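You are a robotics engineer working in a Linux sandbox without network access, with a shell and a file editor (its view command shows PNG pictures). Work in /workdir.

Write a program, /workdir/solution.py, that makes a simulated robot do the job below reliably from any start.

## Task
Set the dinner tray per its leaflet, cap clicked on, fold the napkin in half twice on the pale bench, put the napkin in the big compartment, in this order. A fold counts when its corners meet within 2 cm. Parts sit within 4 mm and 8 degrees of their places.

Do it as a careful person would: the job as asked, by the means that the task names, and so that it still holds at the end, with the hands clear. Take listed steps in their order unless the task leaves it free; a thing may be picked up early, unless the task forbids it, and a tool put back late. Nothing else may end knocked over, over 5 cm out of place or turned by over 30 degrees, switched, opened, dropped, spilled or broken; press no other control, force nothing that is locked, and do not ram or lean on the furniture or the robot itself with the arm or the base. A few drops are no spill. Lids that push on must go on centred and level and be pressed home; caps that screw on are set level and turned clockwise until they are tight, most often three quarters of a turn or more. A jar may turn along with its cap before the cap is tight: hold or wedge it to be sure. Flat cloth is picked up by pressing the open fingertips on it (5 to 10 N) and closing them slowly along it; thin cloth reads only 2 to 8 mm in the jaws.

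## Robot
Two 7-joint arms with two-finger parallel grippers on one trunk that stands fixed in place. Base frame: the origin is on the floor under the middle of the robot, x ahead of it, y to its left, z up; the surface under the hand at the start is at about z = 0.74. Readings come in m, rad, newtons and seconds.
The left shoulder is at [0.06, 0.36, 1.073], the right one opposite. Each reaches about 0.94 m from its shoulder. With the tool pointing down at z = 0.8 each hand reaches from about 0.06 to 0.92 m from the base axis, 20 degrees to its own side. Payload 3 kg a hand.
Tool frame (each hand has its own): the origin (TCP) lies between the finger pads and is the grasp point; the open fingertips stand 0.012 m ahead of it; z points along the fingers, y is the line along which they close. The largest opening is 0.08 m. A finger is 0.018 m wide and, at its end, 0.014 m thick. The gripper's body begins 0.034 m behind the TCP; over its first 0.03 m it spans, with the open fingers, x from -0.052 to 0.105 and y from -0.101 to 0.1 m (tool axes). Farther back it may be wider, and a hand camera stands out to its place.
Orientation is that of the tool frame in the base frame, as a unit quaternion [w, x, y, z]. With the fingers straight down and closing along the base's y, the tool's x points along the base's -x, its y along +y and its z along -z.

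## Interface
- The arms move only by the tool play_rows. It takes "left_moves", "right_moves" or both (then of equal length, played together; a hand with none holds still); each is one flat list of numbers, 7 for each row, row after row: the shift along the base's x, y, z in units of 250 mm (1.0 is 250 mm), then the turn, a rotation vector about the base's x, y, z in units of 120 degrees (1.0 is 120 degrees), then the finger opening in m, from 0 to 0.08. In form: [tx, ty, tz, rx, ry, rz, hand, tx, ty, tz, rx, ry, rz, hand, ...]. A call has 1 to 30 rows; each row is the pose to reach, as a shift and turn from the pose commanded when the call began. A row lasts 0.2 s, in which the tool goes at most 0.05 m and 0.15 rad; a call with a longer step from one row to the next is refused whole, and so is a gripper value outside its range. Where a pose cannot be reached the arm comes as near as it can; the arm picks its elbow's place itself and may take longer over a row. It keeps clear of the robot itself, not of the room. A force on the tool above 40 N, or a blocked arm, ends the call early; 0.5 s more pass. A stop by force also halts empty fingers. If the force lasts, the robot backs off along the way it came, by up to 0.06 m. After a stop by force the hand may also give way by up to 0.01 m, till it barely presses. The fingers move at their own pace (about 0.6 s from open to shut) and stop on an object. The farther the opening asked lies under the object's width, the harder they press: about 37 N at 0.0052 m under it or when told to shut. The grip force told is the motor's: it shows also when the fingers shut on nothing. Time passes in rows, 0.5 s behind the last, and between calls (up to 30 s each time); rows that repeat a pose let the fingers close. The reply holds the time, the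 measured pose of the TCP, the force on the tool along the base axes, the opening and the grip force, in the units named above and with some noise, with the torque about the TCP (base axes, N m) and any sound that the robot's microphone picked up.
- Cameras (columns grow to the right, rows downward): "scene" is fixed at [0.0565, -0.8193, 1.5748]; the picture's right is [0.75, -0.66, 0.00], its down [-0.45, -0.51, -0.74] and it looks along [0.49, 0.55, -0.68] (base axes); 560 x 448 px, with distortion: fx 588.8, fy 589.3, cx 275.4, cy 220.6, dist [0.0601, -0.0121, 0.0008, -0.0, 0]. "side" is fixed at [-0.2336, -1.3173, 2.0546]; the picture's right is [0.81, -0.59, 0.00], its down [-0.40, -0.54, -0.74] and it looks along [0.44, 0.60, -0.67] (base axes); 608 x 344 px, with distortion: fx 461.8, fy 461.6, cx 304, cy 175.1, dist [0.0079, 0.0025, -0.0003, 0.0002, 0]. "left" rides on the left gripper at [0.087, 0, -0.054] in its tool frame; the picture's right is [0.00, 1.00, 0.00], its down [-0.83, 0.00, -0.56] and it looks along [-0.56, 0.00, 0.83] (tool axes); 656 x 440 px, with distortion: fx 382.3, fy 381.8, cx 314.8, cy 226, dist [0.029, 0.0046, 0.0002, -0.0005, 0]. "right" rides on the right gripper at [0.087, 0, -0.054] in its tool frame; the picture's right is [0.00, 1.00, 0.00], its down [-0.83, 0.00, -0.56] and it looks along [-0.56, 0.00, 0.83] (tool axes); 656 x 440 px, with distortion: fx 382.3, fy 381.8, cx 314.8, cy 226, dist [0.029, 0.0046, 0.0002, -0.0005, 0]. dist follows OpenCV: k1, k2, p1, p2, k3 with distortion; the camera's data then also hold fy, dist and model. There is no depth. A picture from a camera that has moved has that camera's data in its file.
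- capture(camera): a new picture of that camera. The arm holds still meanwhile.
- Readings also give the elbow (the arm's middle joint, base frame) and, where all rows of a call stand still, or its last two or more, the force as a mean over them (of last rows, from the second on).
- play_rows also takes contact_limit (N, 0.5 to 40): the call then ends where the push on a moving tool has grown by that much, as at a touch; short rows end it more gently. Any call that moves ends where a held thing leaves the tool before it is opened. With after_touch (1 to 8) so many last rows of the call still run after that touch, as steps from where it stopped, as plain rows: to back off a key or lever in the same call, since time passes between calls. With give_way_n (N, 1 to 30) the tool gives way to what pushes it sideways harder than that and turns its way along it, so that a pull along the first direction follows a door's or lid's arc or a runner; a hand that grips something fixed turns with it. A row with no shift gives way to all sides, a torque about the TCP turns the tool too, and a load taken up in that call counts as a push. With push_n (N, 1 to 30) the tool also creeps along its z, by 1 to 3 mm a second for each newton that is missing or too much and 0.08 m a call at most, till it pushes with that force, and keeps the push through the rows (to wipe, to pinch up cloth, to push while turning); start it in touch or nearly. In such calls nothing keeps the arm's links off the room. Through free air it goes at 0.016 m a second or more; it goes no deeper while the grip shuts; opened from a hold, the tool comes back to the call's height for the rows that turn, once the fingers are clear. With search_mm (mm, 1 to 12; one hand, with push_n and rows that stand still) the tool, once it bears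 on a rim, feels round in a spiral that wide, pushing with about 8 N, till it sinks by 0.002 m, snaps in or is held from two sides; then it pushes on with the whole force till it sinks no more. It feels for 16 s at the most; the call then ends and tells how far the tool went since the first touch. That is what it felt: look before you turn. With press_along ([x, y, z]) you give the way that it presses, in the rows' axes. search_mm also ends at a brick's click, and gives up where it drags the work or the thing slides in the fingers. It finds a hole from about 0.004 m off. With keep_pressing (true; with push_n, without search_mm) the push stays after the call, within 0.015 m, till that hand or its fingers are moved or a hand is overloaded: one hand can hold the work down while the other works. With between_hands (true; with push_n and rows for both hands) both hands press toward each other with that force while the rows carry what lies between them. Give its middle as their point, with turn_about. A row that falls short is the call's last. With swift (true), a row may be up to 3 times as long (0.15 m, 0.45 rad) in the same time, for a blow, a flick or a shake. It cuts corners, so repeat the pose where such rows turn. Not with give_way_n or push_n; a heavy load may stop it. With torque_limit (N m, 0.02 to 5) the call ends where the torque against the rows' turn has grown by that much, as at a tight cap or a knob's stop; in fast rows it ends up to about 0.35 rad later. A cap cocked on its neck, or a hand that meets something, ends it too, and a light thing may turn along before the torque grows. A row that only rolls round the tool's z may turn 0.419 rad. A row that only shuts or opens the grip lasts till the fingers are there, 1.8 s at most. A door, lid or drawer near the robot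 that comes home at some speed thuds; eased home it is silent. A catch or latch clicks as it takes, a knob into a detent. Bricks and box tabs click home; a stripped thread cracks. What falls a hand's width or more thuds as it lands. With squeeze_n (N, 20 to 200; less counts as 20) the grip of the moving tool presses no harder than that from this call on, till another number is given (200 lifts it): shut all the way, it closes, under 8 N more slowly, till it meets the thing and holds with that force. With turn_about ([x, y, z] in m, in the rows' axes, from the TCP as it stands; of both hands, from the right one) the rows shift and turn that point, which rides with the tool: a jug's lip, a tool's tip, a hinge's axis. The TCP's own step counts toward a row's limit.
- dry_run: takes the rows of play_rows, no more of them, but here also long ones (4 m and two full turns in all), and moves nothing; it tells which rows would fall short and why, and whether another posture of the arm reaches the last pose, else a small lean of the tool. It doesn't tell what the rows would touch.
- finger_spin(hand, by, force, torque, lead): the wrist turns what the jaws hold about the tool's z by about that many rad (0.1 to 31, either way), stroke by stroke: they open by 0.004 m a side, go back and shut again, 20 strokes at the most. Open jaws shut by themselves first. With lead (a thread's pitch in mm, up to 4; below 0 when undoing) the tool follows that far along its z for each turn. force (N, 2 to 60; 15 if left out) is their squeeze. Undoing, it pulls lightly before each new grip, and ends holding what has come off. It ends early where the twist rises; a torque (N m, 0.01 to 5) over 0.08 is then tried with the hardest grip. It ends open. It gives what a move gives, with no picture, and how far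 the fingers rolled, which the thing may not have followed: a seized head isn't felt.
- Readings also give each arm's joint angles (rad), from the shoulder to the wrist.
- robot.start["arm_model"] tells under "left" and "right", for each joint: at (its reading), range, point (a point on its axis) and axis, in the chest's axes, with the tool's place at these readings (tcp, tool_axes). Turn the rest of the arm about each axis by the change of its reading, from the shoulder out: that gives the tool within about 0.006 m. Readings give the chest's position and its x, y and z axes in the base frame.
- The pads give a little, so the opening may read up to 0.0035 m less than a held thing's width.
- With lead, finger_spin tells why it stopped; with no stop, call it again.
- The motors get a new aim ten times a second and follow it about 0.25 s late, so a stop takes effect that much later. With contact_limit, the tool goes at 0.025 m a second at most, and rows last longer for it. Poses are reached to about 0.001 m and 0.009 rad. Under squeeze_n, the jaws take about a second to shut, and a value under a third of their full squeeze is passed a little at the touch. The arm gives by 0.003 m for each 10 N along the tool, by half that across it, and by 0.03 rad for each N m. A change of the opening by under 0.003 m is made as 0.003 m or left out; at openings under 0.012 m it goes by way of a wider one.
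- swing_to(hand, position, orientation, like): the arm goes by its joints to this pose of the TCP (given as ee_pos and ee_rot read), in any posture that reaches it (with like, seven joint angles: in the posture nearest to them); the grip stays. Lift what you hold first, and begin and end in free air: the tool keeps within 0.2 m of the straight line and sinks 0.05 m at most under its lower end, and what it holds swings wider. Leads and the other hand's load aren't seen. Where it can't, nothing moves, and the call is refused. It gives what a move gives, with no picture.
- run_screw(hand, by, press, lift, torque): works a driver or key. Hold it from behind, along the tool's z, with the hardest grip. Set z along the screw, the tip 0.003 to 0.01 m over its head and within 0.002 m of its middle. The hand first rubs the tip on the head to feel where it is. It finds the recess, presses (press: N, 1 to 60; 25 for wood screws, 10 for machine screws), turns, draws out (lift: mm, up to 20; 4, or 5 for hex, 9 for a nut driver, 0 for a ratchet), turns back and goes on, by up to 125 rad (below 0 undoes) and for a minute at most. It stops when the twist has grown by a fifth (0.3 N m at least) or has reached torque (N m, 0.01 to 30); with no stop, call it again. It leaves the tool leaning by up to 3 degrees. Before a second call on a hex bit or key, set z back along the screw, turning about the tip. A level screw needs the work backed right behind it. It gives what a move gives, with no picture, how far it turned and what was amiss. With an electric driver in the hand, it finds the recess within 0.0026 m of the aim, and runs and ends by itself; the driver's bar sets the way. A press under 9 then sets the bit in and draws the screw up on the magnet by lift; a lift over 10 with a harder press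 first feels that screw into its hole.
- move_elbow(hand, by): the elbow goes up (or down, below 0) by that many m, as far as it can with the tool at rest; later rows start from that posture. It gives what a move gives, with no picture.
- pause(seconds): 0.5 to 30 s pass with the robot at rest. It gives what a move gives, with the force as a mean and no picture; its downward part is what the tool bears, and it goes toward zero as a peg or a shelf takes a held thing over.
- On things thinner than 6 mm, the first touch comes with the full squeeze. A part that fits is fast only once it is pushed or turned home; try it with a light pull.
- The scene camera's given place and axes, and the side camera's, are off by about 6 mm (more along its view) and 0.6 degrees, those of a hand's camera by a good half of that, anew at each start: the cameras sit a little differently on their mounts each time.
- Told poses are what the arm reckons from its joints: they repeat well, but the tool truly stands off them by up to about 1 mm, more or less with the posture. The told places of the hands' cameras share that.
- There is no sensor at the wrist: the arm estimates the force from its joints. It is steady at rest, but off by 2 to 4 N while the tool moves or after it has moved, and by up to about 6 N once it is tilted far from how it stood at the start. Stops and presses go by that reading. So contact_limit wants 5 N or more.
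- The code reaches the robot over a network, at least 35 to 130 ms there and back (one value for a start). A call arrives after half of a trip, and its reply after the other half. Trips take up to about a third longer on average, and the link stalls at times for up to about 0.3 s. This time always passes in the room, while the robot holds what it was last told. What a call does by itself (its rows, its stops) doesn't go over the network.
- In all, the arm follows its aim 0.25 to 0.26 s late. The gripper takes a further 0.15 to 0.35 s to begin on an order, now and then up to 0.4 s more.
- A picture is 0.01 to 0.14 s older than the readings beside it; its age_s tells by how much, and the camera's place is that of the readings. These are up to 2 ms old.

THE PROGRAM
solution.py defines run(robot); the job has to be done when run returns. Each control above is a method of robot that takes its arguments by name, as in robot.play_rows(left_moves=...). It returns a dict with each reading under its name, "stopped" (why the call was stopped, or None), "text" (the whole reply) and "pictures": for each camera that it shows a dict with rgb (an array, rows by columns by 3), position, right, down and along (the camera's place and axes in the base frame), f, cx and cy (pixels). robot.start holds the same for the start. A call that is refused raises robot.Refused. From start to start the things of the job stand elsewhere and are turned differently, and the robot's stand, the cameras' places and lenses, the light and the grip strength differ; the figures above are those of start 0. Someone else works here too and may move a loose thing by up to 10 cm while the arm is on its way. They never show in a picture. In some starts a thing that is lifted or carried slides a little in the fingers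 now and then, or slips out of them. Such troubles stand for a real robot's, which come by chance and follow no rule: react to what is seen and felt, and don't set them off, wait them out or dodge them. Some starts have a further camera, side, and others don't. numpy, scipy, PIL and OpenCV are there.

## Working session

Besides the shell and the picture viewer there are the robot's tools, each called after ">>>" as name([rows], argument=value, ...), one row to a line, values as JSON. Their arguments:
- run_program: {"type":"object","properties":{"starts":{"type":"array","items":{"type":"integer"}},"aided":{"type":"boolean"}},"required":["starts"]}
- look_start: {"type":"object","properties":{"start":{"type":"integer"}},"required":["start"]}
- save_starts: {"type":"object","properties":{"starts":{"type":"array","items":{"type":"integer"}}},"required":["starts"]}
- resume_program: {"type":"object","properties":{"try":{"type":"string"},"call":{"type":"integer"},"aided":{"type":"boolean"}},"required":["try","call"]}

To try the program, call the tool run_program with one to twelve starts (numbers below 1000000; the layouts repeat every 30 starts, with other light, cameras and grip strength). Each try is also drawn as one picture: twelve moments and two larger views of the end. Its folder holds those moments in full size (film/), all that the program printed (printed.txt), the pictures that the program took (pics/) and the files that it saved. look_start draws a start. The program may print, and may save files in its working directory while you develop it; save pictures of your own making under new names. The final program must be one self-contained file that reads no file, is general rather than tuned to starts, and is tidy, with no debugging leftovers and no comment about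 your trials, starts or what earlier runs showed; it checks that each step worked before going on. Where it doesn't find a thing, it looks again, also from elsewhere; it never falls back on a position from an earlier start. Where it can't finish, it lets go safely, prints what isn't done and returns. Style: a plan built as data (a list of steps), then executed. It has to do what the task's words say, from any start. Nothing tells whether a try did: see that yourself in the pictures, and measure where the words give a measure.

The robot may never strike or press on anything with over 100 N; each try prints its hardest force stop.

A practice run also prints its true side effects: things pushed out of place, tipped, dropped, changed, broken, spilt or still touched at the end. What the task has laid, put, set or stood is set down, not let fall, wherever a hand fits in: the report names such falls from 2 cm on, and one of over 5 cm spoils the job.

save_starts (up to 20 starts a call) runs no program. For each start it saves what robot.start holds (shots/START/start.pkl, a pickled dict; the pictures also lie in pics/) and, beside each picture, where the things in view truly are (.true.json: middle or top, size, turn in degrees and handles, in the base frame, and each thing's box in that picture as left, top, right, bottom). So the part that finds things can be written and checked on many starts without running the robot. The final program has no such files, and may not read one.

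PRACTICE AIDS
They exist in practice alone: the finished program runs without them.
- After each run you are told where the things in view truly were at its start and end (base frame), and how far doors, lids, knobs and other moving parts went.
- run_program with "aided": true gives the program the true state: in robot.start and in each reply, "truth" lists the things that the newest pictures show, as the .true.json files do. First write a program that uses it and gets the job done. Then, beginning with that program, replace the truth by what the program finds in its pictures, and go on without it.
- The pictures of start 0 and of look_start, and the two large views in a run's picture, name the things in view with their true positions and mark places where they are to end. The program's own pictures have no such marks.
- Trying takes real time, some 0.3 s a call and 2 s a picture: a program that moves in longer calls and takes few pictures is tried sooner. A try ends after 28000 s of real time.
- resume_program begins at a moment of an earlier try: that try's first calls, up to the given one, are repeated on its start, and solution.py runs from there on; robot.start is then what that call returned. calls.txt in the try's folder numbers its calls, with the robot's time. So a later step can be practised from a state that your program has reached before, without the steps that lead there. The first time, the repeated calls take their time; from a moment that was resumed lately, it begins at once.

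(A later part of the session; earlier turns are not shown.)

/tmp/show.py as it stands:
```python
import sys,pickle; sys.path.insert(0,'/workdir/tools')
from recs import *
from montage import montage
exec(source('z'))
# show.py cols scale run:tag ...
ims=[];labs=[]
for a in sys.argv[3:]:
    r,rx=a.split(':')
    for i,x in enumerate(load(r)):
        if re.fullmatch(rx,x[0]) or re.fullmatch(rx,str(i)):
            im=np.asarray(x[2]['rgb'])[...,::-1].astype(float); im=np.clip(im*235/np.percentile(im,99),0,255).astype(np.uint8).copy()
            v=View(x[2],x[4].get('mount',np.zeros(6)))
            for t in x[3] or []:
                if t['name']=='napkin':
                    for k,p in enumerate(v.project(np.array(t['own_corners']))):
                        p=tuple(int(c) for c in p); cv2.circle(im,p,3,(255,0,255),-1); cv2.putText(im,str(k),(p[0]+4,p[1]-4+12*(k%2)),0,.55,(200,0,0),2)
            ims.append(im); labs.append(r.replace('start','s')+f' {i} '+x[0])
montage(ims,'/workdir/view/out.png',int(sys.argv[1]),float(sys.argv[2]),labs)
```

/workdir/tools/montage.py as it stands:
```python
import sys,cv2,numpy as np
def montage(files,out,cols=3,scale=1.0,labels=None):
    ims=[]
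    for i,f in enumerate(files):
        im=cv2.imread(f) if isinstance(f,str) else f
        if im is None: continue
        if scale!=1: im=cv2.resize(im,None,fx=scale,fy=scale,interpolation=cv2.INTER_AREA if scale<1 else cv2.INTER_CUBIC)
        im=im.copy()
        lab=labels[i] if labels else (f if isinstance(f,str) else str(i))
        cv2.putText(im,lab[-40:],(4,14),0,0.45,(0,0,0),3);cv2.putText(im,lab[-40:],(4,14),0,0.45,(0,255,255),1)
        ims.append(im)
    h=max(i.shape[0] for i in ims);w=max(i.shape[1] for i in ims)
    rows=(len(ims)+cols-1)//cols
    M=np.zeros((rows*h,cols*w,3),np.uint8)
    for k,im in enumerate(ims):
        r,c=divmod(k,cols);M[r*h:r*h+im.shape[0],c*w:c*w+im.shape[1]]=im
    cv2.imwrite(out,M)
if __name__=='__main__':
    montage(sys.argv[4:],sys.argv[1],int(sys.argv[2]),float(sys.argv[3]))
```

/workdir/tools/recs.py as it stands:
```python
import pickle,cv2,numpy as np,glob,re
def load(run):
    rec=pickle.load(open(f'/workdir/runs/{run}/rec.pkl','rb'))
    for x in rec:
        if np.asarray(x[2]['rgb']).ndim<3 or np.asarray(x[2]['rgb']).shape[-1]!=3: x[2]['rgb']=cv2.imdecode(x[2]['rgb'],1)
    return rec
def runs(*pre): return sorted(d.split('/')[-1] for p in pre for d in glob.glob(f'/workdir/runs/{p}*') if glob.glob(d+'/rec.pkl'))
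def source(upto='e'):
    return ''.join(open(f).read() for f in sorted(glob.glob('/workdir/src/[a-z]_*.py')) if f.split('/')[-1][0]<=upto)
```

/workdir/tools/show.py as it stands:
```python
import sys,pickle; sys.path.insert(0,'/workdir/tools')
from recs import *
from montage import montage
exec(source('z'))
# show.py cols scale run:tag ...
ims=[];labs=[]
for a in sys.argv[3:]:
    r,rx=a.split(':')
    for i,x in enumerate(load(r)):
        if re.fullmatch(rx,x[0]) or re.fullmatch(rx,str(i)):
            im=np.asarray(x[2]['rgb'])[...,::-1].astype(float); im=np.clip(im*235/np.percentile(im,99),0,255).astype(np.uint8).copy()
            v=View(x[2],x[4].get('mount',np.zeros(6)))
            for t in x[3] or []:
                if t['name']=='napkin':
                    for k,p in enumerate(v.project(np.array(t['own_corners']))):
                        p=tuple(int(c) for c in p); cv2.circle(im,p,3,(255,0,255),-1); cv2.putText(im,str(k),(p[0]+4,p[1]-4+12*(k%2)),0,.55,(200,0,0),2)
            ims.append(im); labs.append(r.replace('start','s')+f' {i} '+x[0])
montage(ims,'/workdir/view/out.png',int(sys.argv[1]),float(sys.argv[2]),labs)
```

```bash
cd /workdir; python3 tools/show.py 5 0.36 "117_start157:see_napkin|take_edge" "117_start159:(.*)XX"; grep "^N\|^STEP\|HANG\|^P" runs/117_start157/log.txt | cut -c1-150 | head -40
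```

```text
STEP look round <lambda> call 0
STEP spread the napkin on the bench spread call 21
N [[613,327,741],[594,187,741],[751,199,741],[734,344,741]] open 0.25 d01 141 d23 146 d03 122 d12 157 d02 188 d13 210
N [[603,344,741],[591,75,741],[773,210,741],[753,348,741]] open 0.45 d01 269 d23 139 d03 150 d12 227 d02 216 d13 317
P [('right', 0.0021, 36.9)]
N [[547,322,741],[597,60,772],[778,217,741],[758,343,741]] open 0.49 d01 269 d23 128 d03 212 d12 242 d02 254 d13 327
N [[574,333,741],[597,60,772],[778,217,741],[758,342,741]] open 0.47 d01 276 d23 127 d03 184 d12 242 d02 235 d13 326
P [('left', 0.0021, 38.2)]
STEP spread the napkin on the bench check_spread call 67
N [[369,-89,748],[347,-347,741],[666,-359,741],[645,-39,741]] open 0.94 d01 259 d23 321 d03 281 d12 319 d02 401 d13 429
STEP smooth the napkin smooth call 70
N [[340,-93,746],[331,-369,741],[651,-350,741],[621,-33,741]] open 0.97 d01 276 d23 318 d03 287 d12 321 d02 403 d13 444
STEP smooth the napkin check_smooth call 80
N [[340,-93,746],[331,-369,741],[651,-350,741],[621,-33,741]] open 0.97 d01 276 d23 318 d03 287 d12 321 d02 403 d13 444
STEP smooth the napkin smooth call 82
N [[342,-88,749],[328,-365,741],[647,-354,741],[625,-37,741]] open 0.99 d01 277 d23 318 d03 288 d12 319 d02 405 d13 442
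HANG
N [[324,-91,749],[309,-370,741],[629,-355,741],[604,-38,741]] open 0.99 d01 280 d23 318 d03 285 d12 320 d02 403 d13 444
N [[324,-91,749],[309,-370,741],[629,-355,741],[604,-38,741]] open 0.99 d01 280 d23 318 d03 285 d12 320 d02 403 d13 444
STEP smooth the napkin check_smooth call 104
N [[324,-91,749],[309,-370,741],[629,-355,741],[604,-38,741]] open 0.99 d01 280 d23 318 d03 285 d12 320 d02 403 d13 444
STEP smooth the napkin smooth call 106
N [[334,-92,748],[320,-368,741],[639,-355,741],[614,-38,741]] open 0.99 d01 276 d23 318 d03 285 d12 319 d02 403 d13 442
N [[314,-94,749],[301,-373,741],[621,-357,741],[593,-39,741]] open 0.99 d01 279 d23 319 d03 284 d12 320 d02 404 d13 444
N [[325,-94,749],[312,-371,741],[632,-357,741],[605,-40,741]] open 0.98 d01 277 d23 318 d03 285 d12 320 d02 404 d13 442
STEP smooth the napkin check_smooth call 126
N [[325,-94,749],[312,-371,741],[632,-357,741],[605,-40,741]] open 0.98 d01 277 d23 318 d03 285 d12 320 d02 404 d13 442
STEP smooth the napkin smooth call 128
N [[340,-90,748],[325,-368,741],[644,-358,741],[622,-40,741]] open 0.98 d01 278 d23 319 d03 286 d12 319 d02 405 d13 442
HANG
N [[320,-93,748],[306,-373,741],[627,-358,741],[600,-40,741]] open 0.97 d01 280 d23 319 d03 285 d12 321 d02 406 d13 444
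N [[326,-93,748],[312,-371,741],[632,-357,741],[606,-40,741]] open 0.99 d01 278 d23 318 d03 285 d12 320 d02 404 d13 443
STEP smooth the napkin check_smooth call 155
N [[326,-93,748],[312,-371,741],[632,-357,741],[606,-40,741]] open 0.99 d01 278 d23 318 d03 285 d12 320 d02 404 d13 443
STEP fold the napkin in half fold_once call 157
P [('left', 0.0018, 37.7), ('right', 0.0021, 37.9)]
STEP fold the napkin in half check_fold_once call 167
N [[345,-148,750],[312,-130,750],[629,-96,741],[625,-90,742]] open 0.5 d01 38 d23 7 d03 286 d12 319 d02 289 d13 316
N [[345,-148,750],[312,-130,750],[629,-96,741],[625,-90,742]] open 0.5 d01 38 d23 7 d03 286 d12 319 d02 289 d13 316
STEP fold it in half again fold_twice call 172
```

View /workdir/view/out.png

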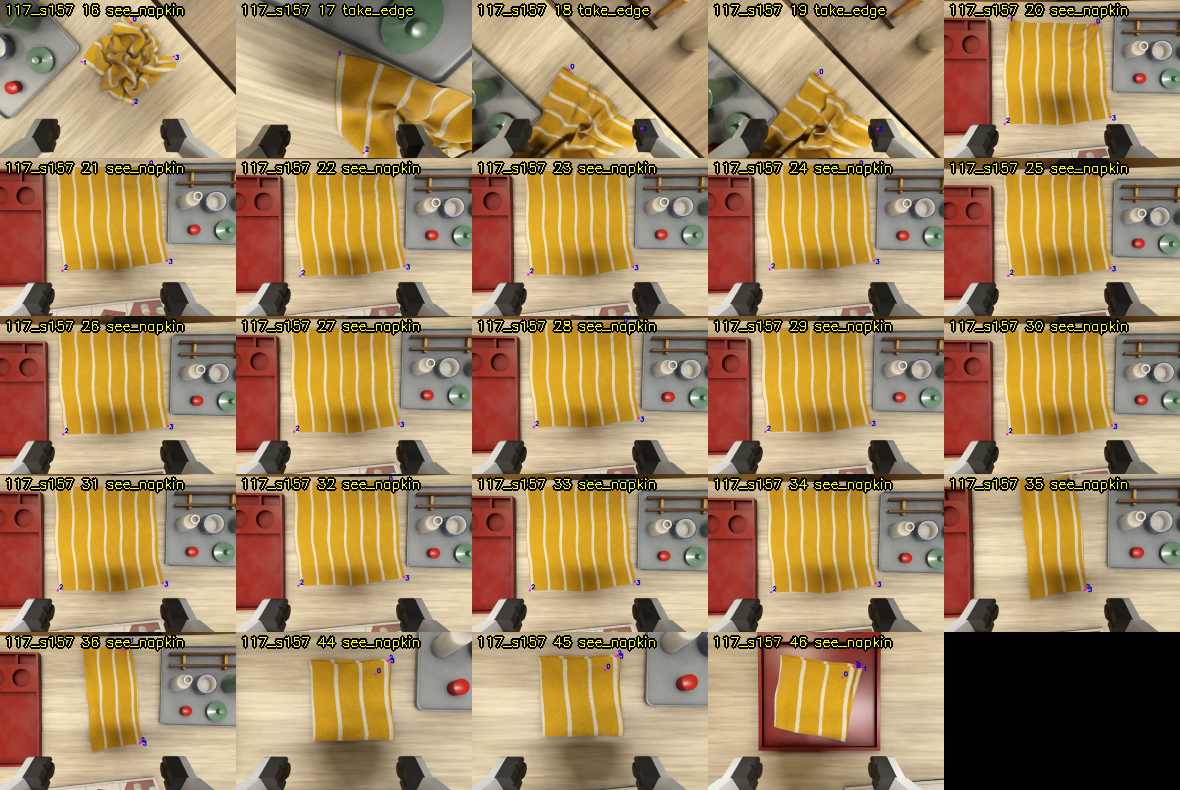

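```bash
cd /workdir; ls; wc -l src/*.py; cat tools/build.sh; cat dev/x.py
```

```text
dev
pics
runs
shots
solution.py
src
start0
tools
variant
view
   90 src/a_base.py
  144 src/b_arms.py
  197 src/c_view.py
   96 src/d_things.py
  163 src/e_parts.py
  149 src/f_job.py
  364 src/g_tray.py
   77 src/h_cloth.py
  364 src/i_fold.py
   45 src/z_plan.py
 1689 total
#!/bin/bash
# build.sh [dev harness file]: concatenates src into solution.py
cd /workdir; cat src/[a-z]_*.py > solution.py
[ -n "$1" ] && cat dev/harness.py "$@" >> solution.py
python3 -m pyflakes solution.py 2>/dev/null; python3 -c "import ast;ast.parse(open('solution.py').read())"
preset(7)
spy('iron',lambda r,*a: snap('iron','left'))
spy('hang_over',lambda r,*a: print('HANG'))
def _cal(job):
    if job.tried[SPREAD]>1: return
    park(job.arms,'right')
    job.arms.travel(left=(at(job.prep,0.94),down(-80),WIDE))
    for yaw,z in((10,.94),(-80,.94),(-170,.94),(-170,.88),(-80,.88),(10,.88)):
        job.arms.go({'left':(at(job.prep,z),down(yaw))}); job.look('left',tag='cal')
before('spread',_cal)
_g=Arms.go
def _go(self,*poses,**k):
    f=sys._getframe(1).f_code.co_name
    if f=='fold_twice' and len(poses)==5:
        _g(self,*poses,**k); JOB[0].look('right',tag='freeR'); return
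    _g(self,*poses,**k)
    if f=='fold_twice' and len(poses)==4 and not k: snap('released','left')
Arms.go=_go
```

```bash
cd /workdir; cat src/h_cloth.py
```

```text
# ---------------------------------------------------------------- seeing the napkin

NAPKIN = 0.32               # the length of its side
CLOTH = BENCH + 0.004       # the height at which its edges lie
DIAGONALS = np.array([[-1, 1], [-1, -1], [1, -1], [1, 1]]) / math.sqrt(2)
NEAR_LEFT, NEAR_RIGHT, FAR_RIGHT, FAR_LEFT = range(4)


def disc(size):
    return cv2.getStructuringElement(cv2.MORPH_ELLIPSE, (size, size))


class Cloth:
    """The napkin in one picture: the points that it covers, a mm apart, and its four outermost corners."""

    def __init__(self, view, within, z=CLOTH):
        grid = grid_round(view.on_plane(view.centre, BENCH)[0], 0.33, 0.001)
        yellow = view.from_above(-view.blue * (view.red > 0.05) * (view.red < 0.6), grid, z)
        body = cv2.morphologyEx(np.uint8((yellow > 0.7) & within(grid)), cv2.MORPH_OPEN, disc(3))
        line = cv2.morphologyEx(view.from_above(-view.blue, grid, z), cv2.MORPH_TOPHAT, disc(7)) > 0.07
        hem = line & (yellow > 0.3) & within(grid) & (cv2.dilate(body, disc(25)) > 0)     # beyond a white stripe
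        mask = ndimage.binary_fill_holes(cv2.morphologyEx(body | hem, cv2.MORPH_CLOSE, disc(17)))
        found = patches(cv2.morphologyEx(np.uint8(mask), cv2.MORPH_OPEN, disc(5)), 2500)
        if not found:
            raise Failed("the napkin is not in the picture")
        self.view, self.points = view, grid[found[0]]
        self.whole = view.shows(view.project(at(self.points, z)), 5).all()
        self.area = len(self.points) * 0.001 ** 2
        self.yaw = wrap(cv2.minAreaRect(self.points.astype(np.float32))[2], 90)
        self.corners = np.array([self.outermost(placed(way, (0, 0, self.yaw))) for way in DIAGONALS])
        self.middle = self.corners.mean(0)
        self.sides = norm(np.roll(self.corners, -1, 0) - self.corners)      # from each corner to the next

    def outermost(self, way):
        reach = self.points @ way
        tip = self.points[reach > reach.max() - 0.002].mean(0)
        return tip + 0.004 * np.asarray(way)

    def centred(self, spot, leftward):
        """A spot near the open napkin's middle line, put right on it by the stripe that runs beside that line."""
        steps = np.arange(-0.026, 0.016, 0.0005)
        grid = spot + steps[:, None, None] * leftward + np.linspace(-0.005, 0.005, 6)[:, None] * left_of(leftward)
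        blue = self.view.from_above(self.view.blue, grid, BENCH + 0.002).mean(1)
        white = np.maximum(blue - np.median(blue) - 0.15, 0)
        return spot + (np.average(steps, weights=white) + 0.0045) * leftward if white.max() > 0.15 else spot

    def middle_line(self):
        """The near and the far end of the open napkin's middle line."""
        ahead, spot = heading(self.yaw), self.corners[[NEAR_LEFT, NEAR_RIGHT]].mean(0)
        track = [spot := self.centred(spot + step * ahead, left_of(ahead)) for step in (0.02, 0.07, 0.07, 0.07, 0.055)]
        line = (*track[0], bearing(track[-1] - track[0]))
        along, aside = seen_from(self.points, line).T
        along = along[np.abs(aside) < 0.01]
        return placed(((along.min(), 0), (along.max(), 0)), line)


def on_bench(job):
    return lambda points: points[..., 0] > job.edge + 0.002


def see_napkin(job, hand, height, z=CLOTH):
    """Looks straight down on the napkin where it was last seen or laid; if it isn't there, all over the bench."""
    spots = [] if job.napkin is None else [job.napkin]
    for spot in spots + [placed(offset, job.prep) for offset in ((0.18, 0.12), (0.05, -0.3), (0.2, -0.1), (0.0, 0.1))]:
        for _ in range(2):
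            waypoint = looking_at(spot + (0.125 * height, 0), height, *((-45, 25) if hand == "left" else (0, 34)))
            try:
                cloth = Cloth(job.look(hand, waypoint), on_bench(job), z)
            except Failed:
                break
            job.napkin = spot = cloth.middle
            if cloth.whole:
                return cloth
            height = max(height, 0.43)
    raise Failed("the napkin is nowhere to be seen")
```

```bash
cd /workdir; cat src/i_fold.py src/z_plan.py
```

```text
# ---------------------------------------------------------------- handling the napkin

SPREAD, SMOOTH, FOLDED_ONCE, FOLDED_TWICE = "spread", "smooth", "folded once", "folded twice"
PRESSED, STOWED = "pressed", "stowed"
INSET = 0.02                # how far from both its edges a corner is pinched
HOLD_SPAN = 0.256           # between the hands that hold two such corners
END_BITE, END_PUSH, END_TILTS, STOW_BITE = 0.044, 14, (1.5, 3.2), 0.047
IRON_TILT = 4
FLAT = 0.309                # what the open napkin measures at least, each way, when it lies flat


def abreast(middle, span, yaws, angle=90.0, pitches=(0, 0), opening=None):
    """Waypoints for both hands' fingertips, the left one at this bearing from the right one; the yaws hold for 90."""
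    half = at(heading(angle), 0) * span / 2
    return {hand: tips_at(np.add(middle, sign * half), down(angle - 90 + yaw, pitch), opening)
            for hand, sign, yaw, pitch in zip(HANDS, (1, -1), yaws, pitches)}


def line_of_hands(arms):
    """The middle between both hands' fingertips, their span, and the left one's bearing from the right one."""
    left, right = (arms.tips(hand)[:2] for hand in HANDS)
    return (left + right) / 2, norm(left - right), bearing(left - right) % 360


def leaflet_foot(job, *ys):
    return min(job.leaflet[0] - (y - job.leaflet[1]) * math.tan(math.radians(job.leaflet[2])) for y in ys)


def free_bench(job):
    """The least and the greatest y between the two trays."""
    return placed(rectangle(*TRAY_SIZE), job.tray)[:, 1].max(), placed(rectangle(*PREP_SIZE), job.prep)[:, 1].min()


def step_aside(arms, worker):
    """Takes the other hand out of the way of the one that is to work."""
    park(arms, "left" if worker == "right" else "right")


def has_cloth(arms, hand):
    return 0.0012 < arms.opening(hand) < 0.013


def keep_hold(arms, *hands):
    if not all(has_cloth(arms, hand) for hand in hands):
        raise Failed("the napkin has slipped")


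def jaws_at(grips, opening, gap, z, tilt=0.0):
    """Waypoints for the hands of grips, {hand: (spot, rotation, outward)}, as they shut from an opening to a gap.

    Given an outward way, the inner finger stays and the outer one, tilted down on the bench, scoops up the edge."""
    return {hand: tips_at(at(spot - np.multiply(outward, opening - max(gap, 0.003)) / 2, z),
                          Rotation.from_rotvec(at(left_of(outward), 0) * tilt, degrees=True) * rotation, gap)
            for hand, (spot, rotation, outward) in grips.items()}


def pinch(arms, grips, opening, push=12, step=0.004, tilts=(0, 0)):
    """Presses the open fingers on the cloth and shuts them."""
    def poses(gap, z=BENCH + 0.0062):
        return jaws_at(grips, opening, gap, z, np.interp(gap, (0.012, opening), tilts[::-1]))

    for _ in range(2):
        arms.go(poses(opening, BENCH + 0.05), poses(opening, BENCH + 0.025), speed=0.06, squeeze_n=200)
        arms.go(poses(opening), speed=0.06)
        rows = [poses(gap) for gap in np.r_[[opening] * 6, np.arange(opening - step, 0.0119, -step), 0.006, 0, 0, 0]]
        arms.follow({hand: [row[hand] for row in rows] for hand in grips}, push_n=push, press_along=[0, 0, -1])
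        arms.follow({hand: [(None, None, 0.0), (arms.pos(hand) + 0.008 * UP,)] for hand in grips}, speed=0.06)
        grips = {hand: grip for hand, grip in grips.items() if not has_cloth(arms, hand)}
        if not grips:
            return
    raise Failed("the fingers did not get hold of the napkin")


def release(arms, grips, opening, z):
    """Undoes a scoop with the fingertips at this height, so that the edge unrolls outward."""
    gaps = np.r_[0, np.arange(0.014, opening, 0.008), opening]
    arms.go(*[jaws_at(grips, opening, gap, z) for gap in gaps], jaws_at(grips, opening, opening, z + 0.05), speed=0.06)


def iron(arms, grips, depths, first=0.0):
    """Holds the cloth down with one finger while the other, tilted up a little, brushes it outward as the jaws open."""
    def poses(gap, lift=0.0):
        return {hand: jaws_at(grips, WIDE, gap, BENCH + depth + lift + (gap / 2 + 0.014) * math.tan(math.radians(IRON_TILT)),
                              -IRON_TILT)[hand] for hand, depth in zip(grips, depths)}

    arms.go(*[poses(first, 0.045)] * 3, speed=0.1)
    arms.go(*[poses(gap) for gap in np.r_[first, first, np.arange(first + 0.014, WIDE, 0.008), WIDE, WIDE]],
            poses(WIDE, 0.045), speed=0.06)


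def dab(arms, spots, yaw):
    """Presses the shut left fingertips on spot after spot."""
    arms.travel(left=tips_at(at(spots[0], BENCH + 0.06), down(yaw), 0.0))
    arms.go(*[{"left": tips_at(at(spot, BENCH + z), down(yaw))} for spot in spots for z in (0.035, 0.0025, 0.0025, 0.035)],
            speed=0.09)


def stroke(arms, hand, start, end, yaw=0, pitch=0, opening=0.0):
    """Presses the fingertips on the cloth and draws it along."""
    rotation, z = down(yaw, pitch), BENCH - 0.0005 + 0.005 * math.sin(math.radians(pitch))
    arms.travel(**{hand: tips_at(at(start, BENCH + 0.015), rotation, opening)})
    arms.move(hand, *[tips_at(at(spot, z), rotation) for spot in (start, start, end, end)], speed=0.04)
    arms.rise(hand, 0.06)


def take_corner(job, hand, corner, inward, yaw):
    """Pinches across a corner, turned from the yaw given as little as keeps the hand off trays and leaflet."""
    spot = corner + INSET * math.sqrt(2) * heading(inward)
    turn = min((0, -10, 10, -20, 20, -30, 30), key=lambda turn: job.lowest(spot, yaw + turn, hand_underside(0.04), 0.004))
    job.arms.travel(**{hand: tips_at(at(spot, BENCH + 0.09), down(yaw + turn), 0.04)})
    pinch(job.arms, {hand: (spot, down(yaw + turn), np.zeros(2))}, 0.04)


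def take_edge(job):
    """Draws out the corner that sticks out of the heap, till the next one shows, and takes both."""
    step_aside(job.arms, "left")
    arms, heap = job.arms, see_napkin(job, "left", 0.32)
    corner = heap.outermost(DIAGONALS[NEAR_RIGHT])
    goal = np.array([corner[0] + 0.025, heap.points[:, 1].max() - 0.285])
    stroke(arms, "left", corner + (0.018, 0.014), goal + (-0.012, 0.025))
    corner = goal + (-0.03, 0.011)
    step_aside(arms, "right")
    view = job.look("right", tips_at(at(corner + INSET, BENCH + 0.09), down(25), WIDE))
    corner = Cloth(view, lambda points: norm(points - corner) < 0.11).outermost(DIAGONALS[NEAR_RIGHT])
    take_corner(job, "right", corner, 49, 25)
    arms.go({"right": (at(arms.pos("right"), BENCH + 0.047),)}, {"right": tips_at(at(goal, BENCH + 0.03), down(0))},
            speed=0.12)
    keep_hold(arms, "right")
    above = looking_at(heap.corners[NEAR_LEFT], 0.30, -45, 25)
    corner = Cloth(job.look("left", above), on_bench(job)).outermost(DIAGONALS[NEAR_LEFT])
    inward = bearing(goal - INSET - corner) + 45
    stroke(arms, "left", *placed(((0.043, -0.02), (0.075, -0.02)), (*corner, inward + 45)))    # uncurls the corner
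    corner = Cloth(job.look("left", above), on_bench(job)).outermost(DIAGONALS[NEAR_LEFT])
    inward = bearing(goal - INSET - corner) + 45
    take_corner(job, "left", corner - 0.002 * heading(inward), inward, inward)


def spare_depth(job):
    """How much farther from the bench's edge than needs be the leaflet lets the napkin lie."""
    return np.clip(leaflet_foot(job, *free_bench(job)) - job.edge - 0.40, 0, 0.015)


def spread(job, _):
    """Lifts the napkin by two corners and lays it out toward the robot, between the trays."""
    arms = job.arms
    take_edge(job)
    middle, span, angle = line_of_hands(arms)
    x, y = job.edge + spare_depth(job), free_bench(job)[0] + 0.193
    reach = SHOULDER["left"][0] + math.sqrt(0.77 ** 2 - (SHOULDER["left"][1] - y - HOLD_SPAN / 2) ** 2)
    far = min(reach, leaflet_foot(job, y - 0.16, y + 0.16) - 0.008) - x

    def held(ahead, z, yaw=20, opening=None):
        return abreast((x + ahead, y, z), HOLD_SPAN, (-45, yaw), opening=opening)

    arms.go({hand: (at(arms.pos(hand), BENCH + 0.065),) for hand in HANDS},
            abreast(at(middle, 0.91), HOLD_SPAN, (-45, 10), angle),
            abreast(at(middle - (0.04, 0.06), 1.07), HOLD_SPAN, (-45, 20), (angle + 90) / 2),
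            abreast((x + 0.2, y + 0.16, 1.07), HOLD_SPAN, (-45, 20)), held(0.2, 1.07), held(far, 1.065), speed=0.15)
    keep_hold(arms, *HANDS)
    job.napkin = np.array([x + 0.17, y])
    arms.go(held(far - 0.03, 1.025), held(0.225, 0.90), held(0.14, 0.825, -15), held(0.09, 0.80, -15),
            held(0.083, 0.765, -15), held(0.06, 0.747, -15), speed=0.1)
    arms.go(*[held(0.06 - gap / 5, 0.747, -15, gap) for gap in (0.014, 0.022, 0.03, 0.04, 0.04)],
            held(0.054, 0.775, -15), held(0.074, 0.81, -15), held(0.115, 0.88, -15), speed=0.1)


def overlook(job, height, z=CLOTH):
    """Has the right camera look at the napkin, with the left hand out of the way."""
    step_aside(job.arms, "right")
    job.cloth = see_napkin(job, "right", height, z)
    return job.cloth


def check_spread(job, result):
    cloth = overlook(job, 0.42)
    if cloth.area > 0.7 * NAPKIN ** 2:
        job.done.add(result)


def make_room(job, far, spare):
    """Draws the napkin by its far end till, lying flat, it has this much to spare at the bench's edge."""
    shift = min(job.edge + NAPKIN + spare, leaflet_foot(job, far[1] - 0.16, far[1] + 0.16) - 0.006) - far[0]
    if shift > 0.006:
        step_aside(job.arms, "right")
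        stroke(job.arms, "right", far - (0.025, 0), far + (shift - 0.025, 0), 0, 15, WIDE)
        job.napkin = far + (shift - NAPKIN / 2, 0)
        overlook(job, 0.42)


def hang_over(job):
    """Lets the near hem hang over the bench's edge, where what is tucked under it falls open, and draws it back."""
    near, far = job.cloth.middle_line()
    shift = near[0] - job.edge + 0.04
    step_aside(job.arms, "left")
    stroke(job.arms, "left", near + (0.06, 0), near + (0.06 - shift, 0), opening=WIDE)
    make_room(job, far - (shift, 0), 0.028)


def lengths(cloth):
    """How long the open napkin is along its right side, its middle and its left side, and how wide near and far."""
    near, right, far, left = cloth.sides
    return np.array([right, norm(np.subtract(*cloth.middle_line())), left]), np.array([near, far])


def smooth(job, _):
    """Strokes the near corners outward with the shut left fingertips, which pulls out the pleats."""
    if job.tried[SMOOTH] % 2 == 0 and lengths(job.cloth)[0].min() < FLAT:
        hang_over(job)
    else:
        make_room(job, job.cloth.middle_line()[1], 0.024)
    cloth = job.cloth
    step_aside(job.arms, "left")
    for near, far, yaw, aside in ((NEAR_LEFT, FAR_LEFT, 0, 0.010), (NEAR_RIGHT, FAR_RIGHT, -90, -0.018)):
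        start = cloth.corners[near] - 0.017 * placed(DIAGONALS[near], (0, 0, cloth.yaw))
        short = NAPKIN - 0.004 - norm(cloth.corners[far] - cloth.corners[near])
        pull = min(np.clip(short, 0.008, 0.035), start[0] - job.edge - 0.01)
        stroke(job.arms, "left", start, start + (-pull, aside), yaw)
    make_room(job, overlook(job, 0.42).middle_line()[1], 0.016)


def check_smooth(job, result):
    if min(np.concatenate(lengths(overlook(job, 0.42)))) > FLAT - 0.008 * max(job.tried[SMOOTH] - 2, 0):
        job.done.add(result)


def fold_once(job, _):
    """Pinches up the middle line, lifts till both halves hang, and lays them down along it toward the dinner tray."""
    arms, (near, far), opening = job.arms, job.cloth.middle_line(), 0.045
    ahead = unit(far - near)
    near, far = near + 0.008 * ahead, far - 0.02 * ahead
    middle, span, angle = (near + far) / 2, norm(far - near), bearing(ahead) + 180
    arms.travel(left=tips_at(at(near + (0.07, 0.25), 0.92), down(0), opening),
                right=tips_at(at(far - (0.02, 0.08), 0.92), down(0), opening))
    arms.go(abreast(at(middle, 0.82), span, (-90, -90), angle))
    pinch(arms, {hand: (spot, down(angle - 180), np.zeros(2)) for hand, spot in zip(HANDS, (near, far))},
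          opening, 14, 0.008)
    x, y, drop = job.edge + 0.172 + spare_depth(job), free_bench(job)[1] - 0.03, (NAPKIN - opening) / 2
    taut = min(span + 0.006, 0.292)
    back = np.clip(x + 0.239 - leaflet_foot(job, y - 0.04, y - 0.18), 0, 0.058)     # room for the second fold

    def held(along, z, back=0.0, gap=None):
        return abreast((x - back, y - along, z), taut, (-90, -90), 180, opening=gap)

    arms.go(abreast(at(middle, 0.80), span, (-90, -90), angle),
            abreast(at(middle + (0, 0.04), 0.915), taut, (-90, -90), angle), held(0, BENCH + drop + 0.03), speed=0.1)
    keep_hold(arms, *HANDS)
    job.napkin = np.array([x - back, y - 0.11])
    arms.go(held(0.005, BENCH + drop + 0.005), held(drop + 0.015, 0.765), held(drop + 0.024, 0.753),
            held(drop + 0.03, 0.75, back), speed=0.08)
    arms.go(held(drop + 0.03, 0.75, back, 0.025), held(drop + 0.052, 0.755, back), held(drop + 0.052, 0.85, back / 2),
            speed=0.08)
    arms.go({"left": (arms.pos("left") + (0, 0.2, 0.02),)})


def check_fold_once(job, result):
    cloth = overlook(job, 0.38)
    if cloth.sides[FAR_RIGHT] < 0.175:
        job.done.add(result)


def left_sees(job, way, within):
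    """The napkin's outermost point this way, as the left camera shows it from where it is."""
    return Cloth(job.look("left"), lambda points: on_bench(job)(points) & within(points)).outermost(way)


def fold_twice(job, _):
    """Scoops up the strip's far end with both hands and lays it back on the near end."""
    arms, corners, bite = job.arms, job.cloth.corners, END_BITE + 0.003 * min(job.tried[FOLDED_TWICE] - 1, 2)
    if job.cloth.sides[FAR_LEFT] < 0.23:
        raise Failed("the napkin no longer lies as a strip")
    outward = unit(corners[[FAR_LEFT, FAR_RIGHT]].mean(0) - corners[[NEAR_LEFT, NEAR_RIGHT]].mean(0))
    across, angle, opening = left_of(outward), bearing(outward) + 90, bite + 0.012
    span, yaws, leans = 0.126, (-90, 90), (-14, -14)
    spare = (corners[FAR_LEFT] - corners[FAR_RIGHT]) @ across - span
    spots = [corners[corner] + share * spare * across + (opening / 2 - bite) * outward
             for corner, share in ((FAR_LEFT, -0.62), (FAR_RIGHT, 0.38))]
    middle = np.mean(spots, 0)
    arms.travel(**abreast(at(middle - (0.03, 0), 0.92), 0.3, yaws, angle, (0, -15), opening))
    arms.swivel("right", 0.3)
    arms.go(abreast(at(middle, 0.835), span + 0.01, yaws, angle, leans))
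    error = left_sees(job, placed(DIAGONALS[FAR_LEFT], (0, 0, angle - 90)), lambda points: True) - corners[FAR_LEFT]
    grips = {"left": (spots[0], down(angle - 180), outward), "right": (spots[1], down(angle, -17), outward)}
    pinch(arms, grips, opening, END_PUSH, tilts=END_TILTS)
    middle, span, angle = line_of_hands(arms)
    beside = corners[FAR_LEFT][1] - middle[1]

    def held(xy, z, gap=None):
        return abreast(at(xy, z), span, yaws, 90, leans, gap)

    top = np.array([min(middle[0] + 0.066, leaflet_foot(job, middle[1] - 0.1, middle[1] + 0.1) - 0.015), middle[1]])
    raised = abreast(at(middle - 0.008 * outward, 0.765), span, yaws, angle, (-7, -17))
    arms.go(raised, held(middle - (0.04, 0), 0.80), speed=0.08)
    if (left_sees(job, outward, lambda points: True) - middle) @ outward > 0.005:
        arms.go(raised, speed=0.08)
        release(arms, grips, opening, BENCH + 0.008)
        raise Failed("a layer of the napkin stayed on the bench")
    arms.go(held(middle - (0.01, 0), 0.83), held(top, 0.895), held(top - (0.025, 0), 0.842),
            held(top - (0.072, 0), 0.838), held(top - (0.107, 0), 0.82), speed=0.08)
    keep_hold(arms, *HANDS)
    free = left_sees(job, DIAGONALS[NEAR_LEFT], lambda points: points[..., 0] < top[0] - 0.13) - error
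    if norm(free - top - (-0.195, beside)) > 0.045:
        raise Failed("the napkin's free end does not lie straight")
    aside = free[1] - beside - top[1]       # the loose end swings out by half as much again as the hands move
    end, job.napkin = np.array([free[0] - 0.010, top[1] + 0.0075 + aside / 1.5]), free + (0.08, -0.08)

    def over(ahead, z, gap=None):
        return held(end + (ahead, 0), z, gap)

    arms.go(over(0.073, 0.795), over(0.058, 0.775), speed=0.06)
    arms.go(*[over(0.058, 0.775, 0.05)] * 4)
    arms.go(over(0.085, 0.80), speed=0.08)
    for ahead in (0.095, 0.03):
        iron(arms, {hand: (end + (ahead, sign * span / 2), down(yaw, lean), np.array([-1.0, 0.0]))
                    for hand, sign, yaw, lean in zip(HANDS, (1, -1), yaws, leans)}, (0.004, 0.006))
    arms.go(over(0.03, 0.83, 0.05), speed=0.1)


def check_fold_twice(job, result):
    cloth = overlook(job, 0.28)
    if max(cloth.sides) < 0.185:
        job.done.add(result)


def press_hem(job, _):
    """Presses down the end that was held, from the open corner on, which takes the crease out of it."""
    arms, corners = job.arms, job.cloth.corners
    along = unit(corners[NEAR_RIGHT] - corners[NEAR_LEFT])
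    spots = [corners[NEAR_LEFT] + 0.014 * left_of(along) + step * along for step in np.arange(0.014, 0.14, 0.022)]
    step_aside(arms, "left")
    dab(arms, spots + spots[:1], bearing(along))


def check_pressed(job, result):
    check_fold_twice(job, result)


def stow(job, _):
    """Scoops up the folded napkin by its closed corner and draws it over the rim into the compartment."""
    arms, corners, bite = job.arms, job.cloth.corners, STOW_BITE
    along, opening = unit(corners[FAR_RIGHT] - corners[NEAR_RIGHT]), bite + 0.012
    outward, yaw = -left_of(along), bearing(along)
    spot = corners[FAR_RIGHT] - 0.033 * along + (opening / 2 - bite - 0.002) * outward
    arms.travel(right=tips_at(at(spot, 0.84), down(yaw), opening))
    pinch(arms, {"right": (spot, down(yaw), outward)}, opening, tilts=(1.0, 2.5))
    tips, job.napkin = arms.tips("right")[:2], placed(COMPARTMENT, job.tray)

    def held(local, z, turn, gap=None):
        return {"right": tips_at(at(placed(local, job.tray), z), down(job.tray[2] + turn), gap)}

    end = np.add(COMPARTMENT, (0.072, -0.09)) + seen_from(tips, (*corners[FAR_RIGHT], yaw))
    arms.go({"right": tips_at(at(tips, 0.785), down(yaw))}, speed=0.05)
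    arms.go(held((0.054, 0.185), 0.785, -20), held((0.049, 0.045), 0.785, -40), held(end + (-0.055, 0.035), 0.785, -30),
            held(end, 0.775, 0), held(end, 0.765, 0), speed=0.08)
    keep_hold(arms, "right")
    arms.go(*[held(end - (0, gap / 2), 0.765, 0, gap) for gap in np.r_[np.arange(0.014, opening, 0.008), opening]],
            held(end - (0, opening / 2), 0.815, 0), speed=0.06)


def check_stowed(job, result):
    cloth = overlook(job, 0.30, CLOTH + 0.007)
    if np.all(np.abs(seen_from(cloth.points, job.tray) - COMPARTMENT) < np.divide(COMPARTMENT_SIZE, 2) + 0.004):
        job.done.add(result)


# ---------------------------------------------------------------- the plan

# A step acts, and its check then notes in job.done whether the result is there; it may also strike earlier ones.
Step = namedtuple("Step", "what result act check tries")
PLAN = [
    Step("look round", SURVEYED, lambda job, _: survey(job), None, 3),
    Step("stand the tea cup in its well", CUP_SEAT, fill_seat, check_seat, 6),
    Step("stand the dipping dish in its well", DISH_SEAT, fill_seat, check_seat, 6),
    Step("put the lid on the cup", LID_SEAT, fill_seat, check_seat, 6),
    Step("stand the vinegar flask in its well", FLASK_SEAT, fill_seat, check_seat, 6),
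    Step("click the cap on the flask", CAP_SEAT, fill_seat, check_seat, 6),
    Step("lay the first chopstick in the slot", INNER_STICK_SEAT, fill_seat, check_seat, 6),
    Step("lay the second chopstick in the slot", OUTER_STICK_SEAT, fill_seat, check_seat, 6),
    Step("spread the napkin on the bench", SPREAD, spread, check_spread, 2),
    Step("smooth the napkin", SMOOTH, smooth, check_smooth, 4),
    Step("fold the napkin in half", FOLDED_ONCE, fold_once, check_fold_once, 1),
    Step("fold it in half again", FOLDED_TWICE, fold_twice, check_fold_twice, 4),
    Step("press the fold flat", PRESSED, press_hem, check_pressed, 2),
    Step("put the napkin in the big compartment", STOWED, stow, check_stowed, 1),
]


def attempt(job, action, step):
    """Runs a step's act or check, and tells whether it ran through; if not, the hands let go."""
    try:
        action(job, step.result)
        return True
    except (Failed, job.arms.robot.Refused) as trouble:
        print(f"{step.what}: {trouble}")
        let_go(job)
        return False


def run(robot):
    job = Job(robot)
    while open_steps := [step for step in PLAN if step.result not in job.done]:
        step = open_steps[0]
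        if job.tried[step.result] == step.tries:
            print("Not done:", "; ".join(step.what for step in open_steps))
            return
        job.tried[step.result] += 1
        attempt(job, step.act, step)
        if step.check and not attempt(job, step.check, step):
            attempt(job, step.check, step)
    print("The job is done.")
```

```bash
cd /workdir; ls runs | tail -14; cat tools/zoom.py | head -50; grep -v '^\s*$' runs/117_start157/log.txt | cut -c1-200 | sed -n 1,70p
```

```text
116_start182
116_start192
117_start153
117_start154
117_start155
117_start156
117_start157
117_start159
117_start164
117_start166
117_start168
117_start170
117_start197
117_start212
import sys; sys.path.insert(0,'/workdir/tools')
from recs import *
from montage import montage
exec(source('z'))
# zoom.py cols half(mm) scale corner(s) run:regex ...   (top view round true corners)
cols,half,sc=int(sys.argv[1]),float(sys.argv[2])/1000,float(sys.argv[3]); ims=[];labs=[]
for a in sys.argv[5:]:
    r,rx=a.split(':')
    for i,x in enumerate(load(r)):
        if not(re.fullmatch(rx,x[0]) or re.fullmatch(rx,str(i))): continue
        t=[t for t in x[3] or [] if t['name']=='napkin']
        if not t: continue
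        C=np.array(t[0]['own_corners']); v=View(x[2],x[4].get('mount',np.zeros(6)))
        im0=np.asarray(x[2]['rgb'])[...,::-1].astype(float); im0=np.clip(im0*235/np.percentile(im0,99),0,255).astype(np.uint8)
        for k in sys.argv[4]:
            m=C.mean(0)[:2] if k=='m' else C[int(k),:2]+0.4*half*unit(np.array(t[0]['centre'][:2])-C[int(k),:2])
            s=np.arange(half,-half,-0.001/sc); X,Y=np.meshgrid(m[0]+s,m[1]+s,indexing='ij')
            uv=v.project(np.stack([X,Y,0*X+.743],-1)).astype(np.float32); im=cv2.remap(im0,uv[...,0],uv[...,1],cv2.INTER_CUBIC)
            for j,c in enumerate(C):
                p=v.on_plane(v.project(c),.743)[0]; q=(int((m[1]+half-p[1])*1000*sc),int((m[0]+half-p[0])*1000*sc))
                cv2.circle(im,q,2,[(255,0,0),(0,0,255),(0,140,0),(255,0,255)][j],-1)
            ims.append(im); labs.append(r.replace('start','s')+f' {i} c{k}')
montage(ims,'/workdir/view/out.png',cols,1.0,labs)
STEP look round <lambda> call 0
  #1 play_rows {} rt=2.4 t=2.6 | l[10] [0.45, 0.4505, 1.0799] F[-0.1, 0.3, -0.8] o=0.0801 g=0.1
  #2 play_rows {} rt=2.5 t=5.6 | r[11] [0.5998, -0.5005, 1.0966] F[-0.2, 1.0, 2.5] o=0.0801 g=0.0
  #3 capture {'camera': 'right'} rt=1.6
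LOOK 0 look_down_on right
  #4 play_rows {} rt=2.8 t=8.7 | r[9] [0.4915, -0.5269, 0.9394] F[1.7, 0.4, 2.1] o=0.0801 g=0.0
  #5 capture {'camera': 'right'} rt=1.1
LOOK 1 survey right
  #6 play_rows {} rt=2.7 t=11.8 | r[12] [0.4918, -0.5272, 0.9405] F[1.3, 0.8, 1.2] o=0.0801 g=0.1
  #7 capture {'camera': 'right'} rt=1.5
LOOK 2 survey right
  #8 play_rows {} rt=2.7 t=15.0 | r[12] [0.4919, -0.5266, 0.9399] F[0.2, 0.1, 1.2] o=0.0801 g=0.1
  #9 capture {'camera': 'right'} rt=1.3
LOOK 3 survey right
  #10 play_rows {} rt=1.1 t=16.2 | r[2] [0.4921, -0.5278, 0.8605] F[-0.2, 0.7, 1.1] o=0.0801 g=0.0
  #11 capture {'camera': 'right'} rt=1.4
LOOK 4 survey right
  #12 play_rows {} rt=2.9 t=19.3 | r[12] [0.4917, -0.5266, 0.859] F[1.0, 0.6, 0.8] o=0.0801 g=0.0
  #13 capture {'camera': 'right'} rt=1.5
LOOK 5 survey right
  #14 play_rows {} rt=3.1 t=22.5 | r[12] [0.4915, -0.5269, 0.8608] F[1.7, 1.1, 1.8] o=0.0801 g=0.0
  #15 capture {'camera': 'right'} rt=1.3
LOOK 6 survey right
  #16 play_rows {} rt=3.9 t=26.8 | r[12] [0.6011, -0.2001, 1.0742] F[0.7, 0.8, 2.2] o=0.0801 g=0.0
  #17 capture {'camera': 'right'} rt=1.4
LOOK 7 survey right
  #18 play_rows {} rt=3.3 t=30.1 | r[8] [0.4804, -0.2004, 0.9472] F[0.6, 1.0, 3.6] o=0.0801 g=0.2
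  #19 capture {'camera': 'right'} rt=1.1
LOOK 8 survey right
  #20 play_rows {} rt=2.2 t=32.7 | r[8] [0.4223, 0.0525, 1.0251] F[-0.9, 1.7, 1.3] o=0.0801 g=0.1
  #21 capture {'camera': 'right'} rt=1.6
LOOK 9 look_down_on right
T survey [ 0.5221 -0.5229  0.3494] [ 0.4539  0.0914 -1.098 ] [ 0.7312 -0.0496  6.    ] 0.29800000000000015 [ 0.0049 -0.0006 -0.0001 -0.0028 -0.0022  0.0004]
STEP spread the napkin on the bench spread call 21
  #22 play_rows {} rt=11.4 t=45.0 | r[16] [0.5001, -0.5402, 1.0697] F[0.8, 1.4, 0.3] o=0.0801 g=0.0
  #23 play_rows {} rt=3.9 t=48.0 | l[12] [0.4537, 0.0914, 0.9403] F[0.8, 1.6, 1.4] o=0.0801 g=0.0
  #24 play_rows {} rt=2.7 t=51.0 | l[12] [0.4542, 0.0923, 0.9401] F[-0.1, 3.4, 0.2] o=0.0801 g=0.1
  #25 capture {'camera': 'left'} rt=1.5
LOOK 10 cal left
  #26 play_rows {} rt=2.4 t=54.3 | l[12] [0.4537, 0.0907, 0.9399] F[-1.4, 1.6, 1.1] o=0.0801 g=0.1
  #27 capture {'camera': 'left'} rt=1.3
LOOK 11 cal left
  #28 play_rows {} rt=2.3 t=57.4 | l[12] [0.4542, 0.0915, 0.94] F[-0.6, 1.4, 0.6] o=0.0801 g=0.2
  #29 capture {'camera': 'left'} rt=1.5
LOOK 12 cal left
  #30 play_rows {} rt=1.1 t=58.6 | l[2] [0.4538, 0.0911, 0.88] F[-1.0, 0.9, 1.1] o=0.0801 g=0.1
  #31 capture {'camera': 'left'} rt=1.2
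LOOK 13 cal left
  #32 play_rows {} rt=2.7 t=61.8 | l[12] [0.4538, 0.0916, 0.8799] F[-0.1, 1.7, 0.3] o=0.0801 g=0.1
  #33 capture {'camera': 'left'} rt=1.2
LOOK 14 cal left
  #34 play_rows {} rt=2.3 t=64.9 | l[12] [0.4539, 0.0918, 0.8798] F[0.5, 2.1, -0.3] o=0.0801 g=0.0
  #35 capture {'camera': 'left'} rt=1.5
LOOK 15 cal left
  #36 play_rows {} rt=2.7 t=67.9 | l[11] [0.6792, 0.2048, 0.9745] F[-1.1, 1.3, 0.9] o=0.0801 g=0.0
  #37 capture {'camera': 'left'} rt=1.2
LOOK 16 see_napkin left
C take_edge True 0.223 [[589, 330], [592, 186], [745, 194], [753, 335]] [143, 153, 141, 165]
N [[613,327,741],[594,187,741],[751,199,741],[734,344,741]] open 0.25 d01 141 d23 146 d03 122 d12 157 d02 188 d13 210
  #38 play_rows {} rt=3.3 t=71.5 | l[12] [0.6107, 0.2, 0.7671] F[0.2, 0.5, 1.5] o=0.0 g=29.8
  #39 play_rows {} rt=14.3 t=75.9 | l[19] [0.6063, 0.086, 0.7537] F[-0.6, 3.1, 4.9] o=0.0 g=29.6
  #40 play_rows {} rt=2.4 t=77.1 | l[3] [0.6051, 0.0856, 0.8104] F[0.2, 1.0, 1.2] o=0.0 g=29.3
  #41 play_rows {} rt=3.3 t=80.3 | l[13] [0.4496, 0.4497, 1.0805] F[-1.0, 1.0, 1.6] o=0.0801 g=0.1
  #42 play_rows {} rt=0.8 t=81.2 | r[1] [0.5002, -0.54, 1.0695] F[0.6, 1.9, 1.1] o=0.0801 g=0.0
  #43 swing_to {'hand': 'right', 'position': [0.5002, -0.54, 1.0695], 'orientation': [0.0, -0.001, 1.0, 0.001], 'like': [-0.38749599345783786, -0.305, 0.0, 2.304, 0.0, 1.068, -0.3894959947911697]} rt=
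  #44 play_rows {} rt=4.7 t=87.5 | r[17] [0.6077, 0.0921, 0.8422] F[0.1, -0.5, 1.4] o=0.0801 g=0.0
  #45 capture {'camera': 'right'} rt=1.1
LOOK 17 take_edge right
C spread True 0.075 [[576, 176], [590, 74], [689, 111], [637, 173]] [103, 106, 80, 62]
N [[603,344,741],[591,75,741],[773,210,741],[753,348,741]] open 0.45 d01 269 d23 139 d03 150 d12 227 d02 216 d13 317
```

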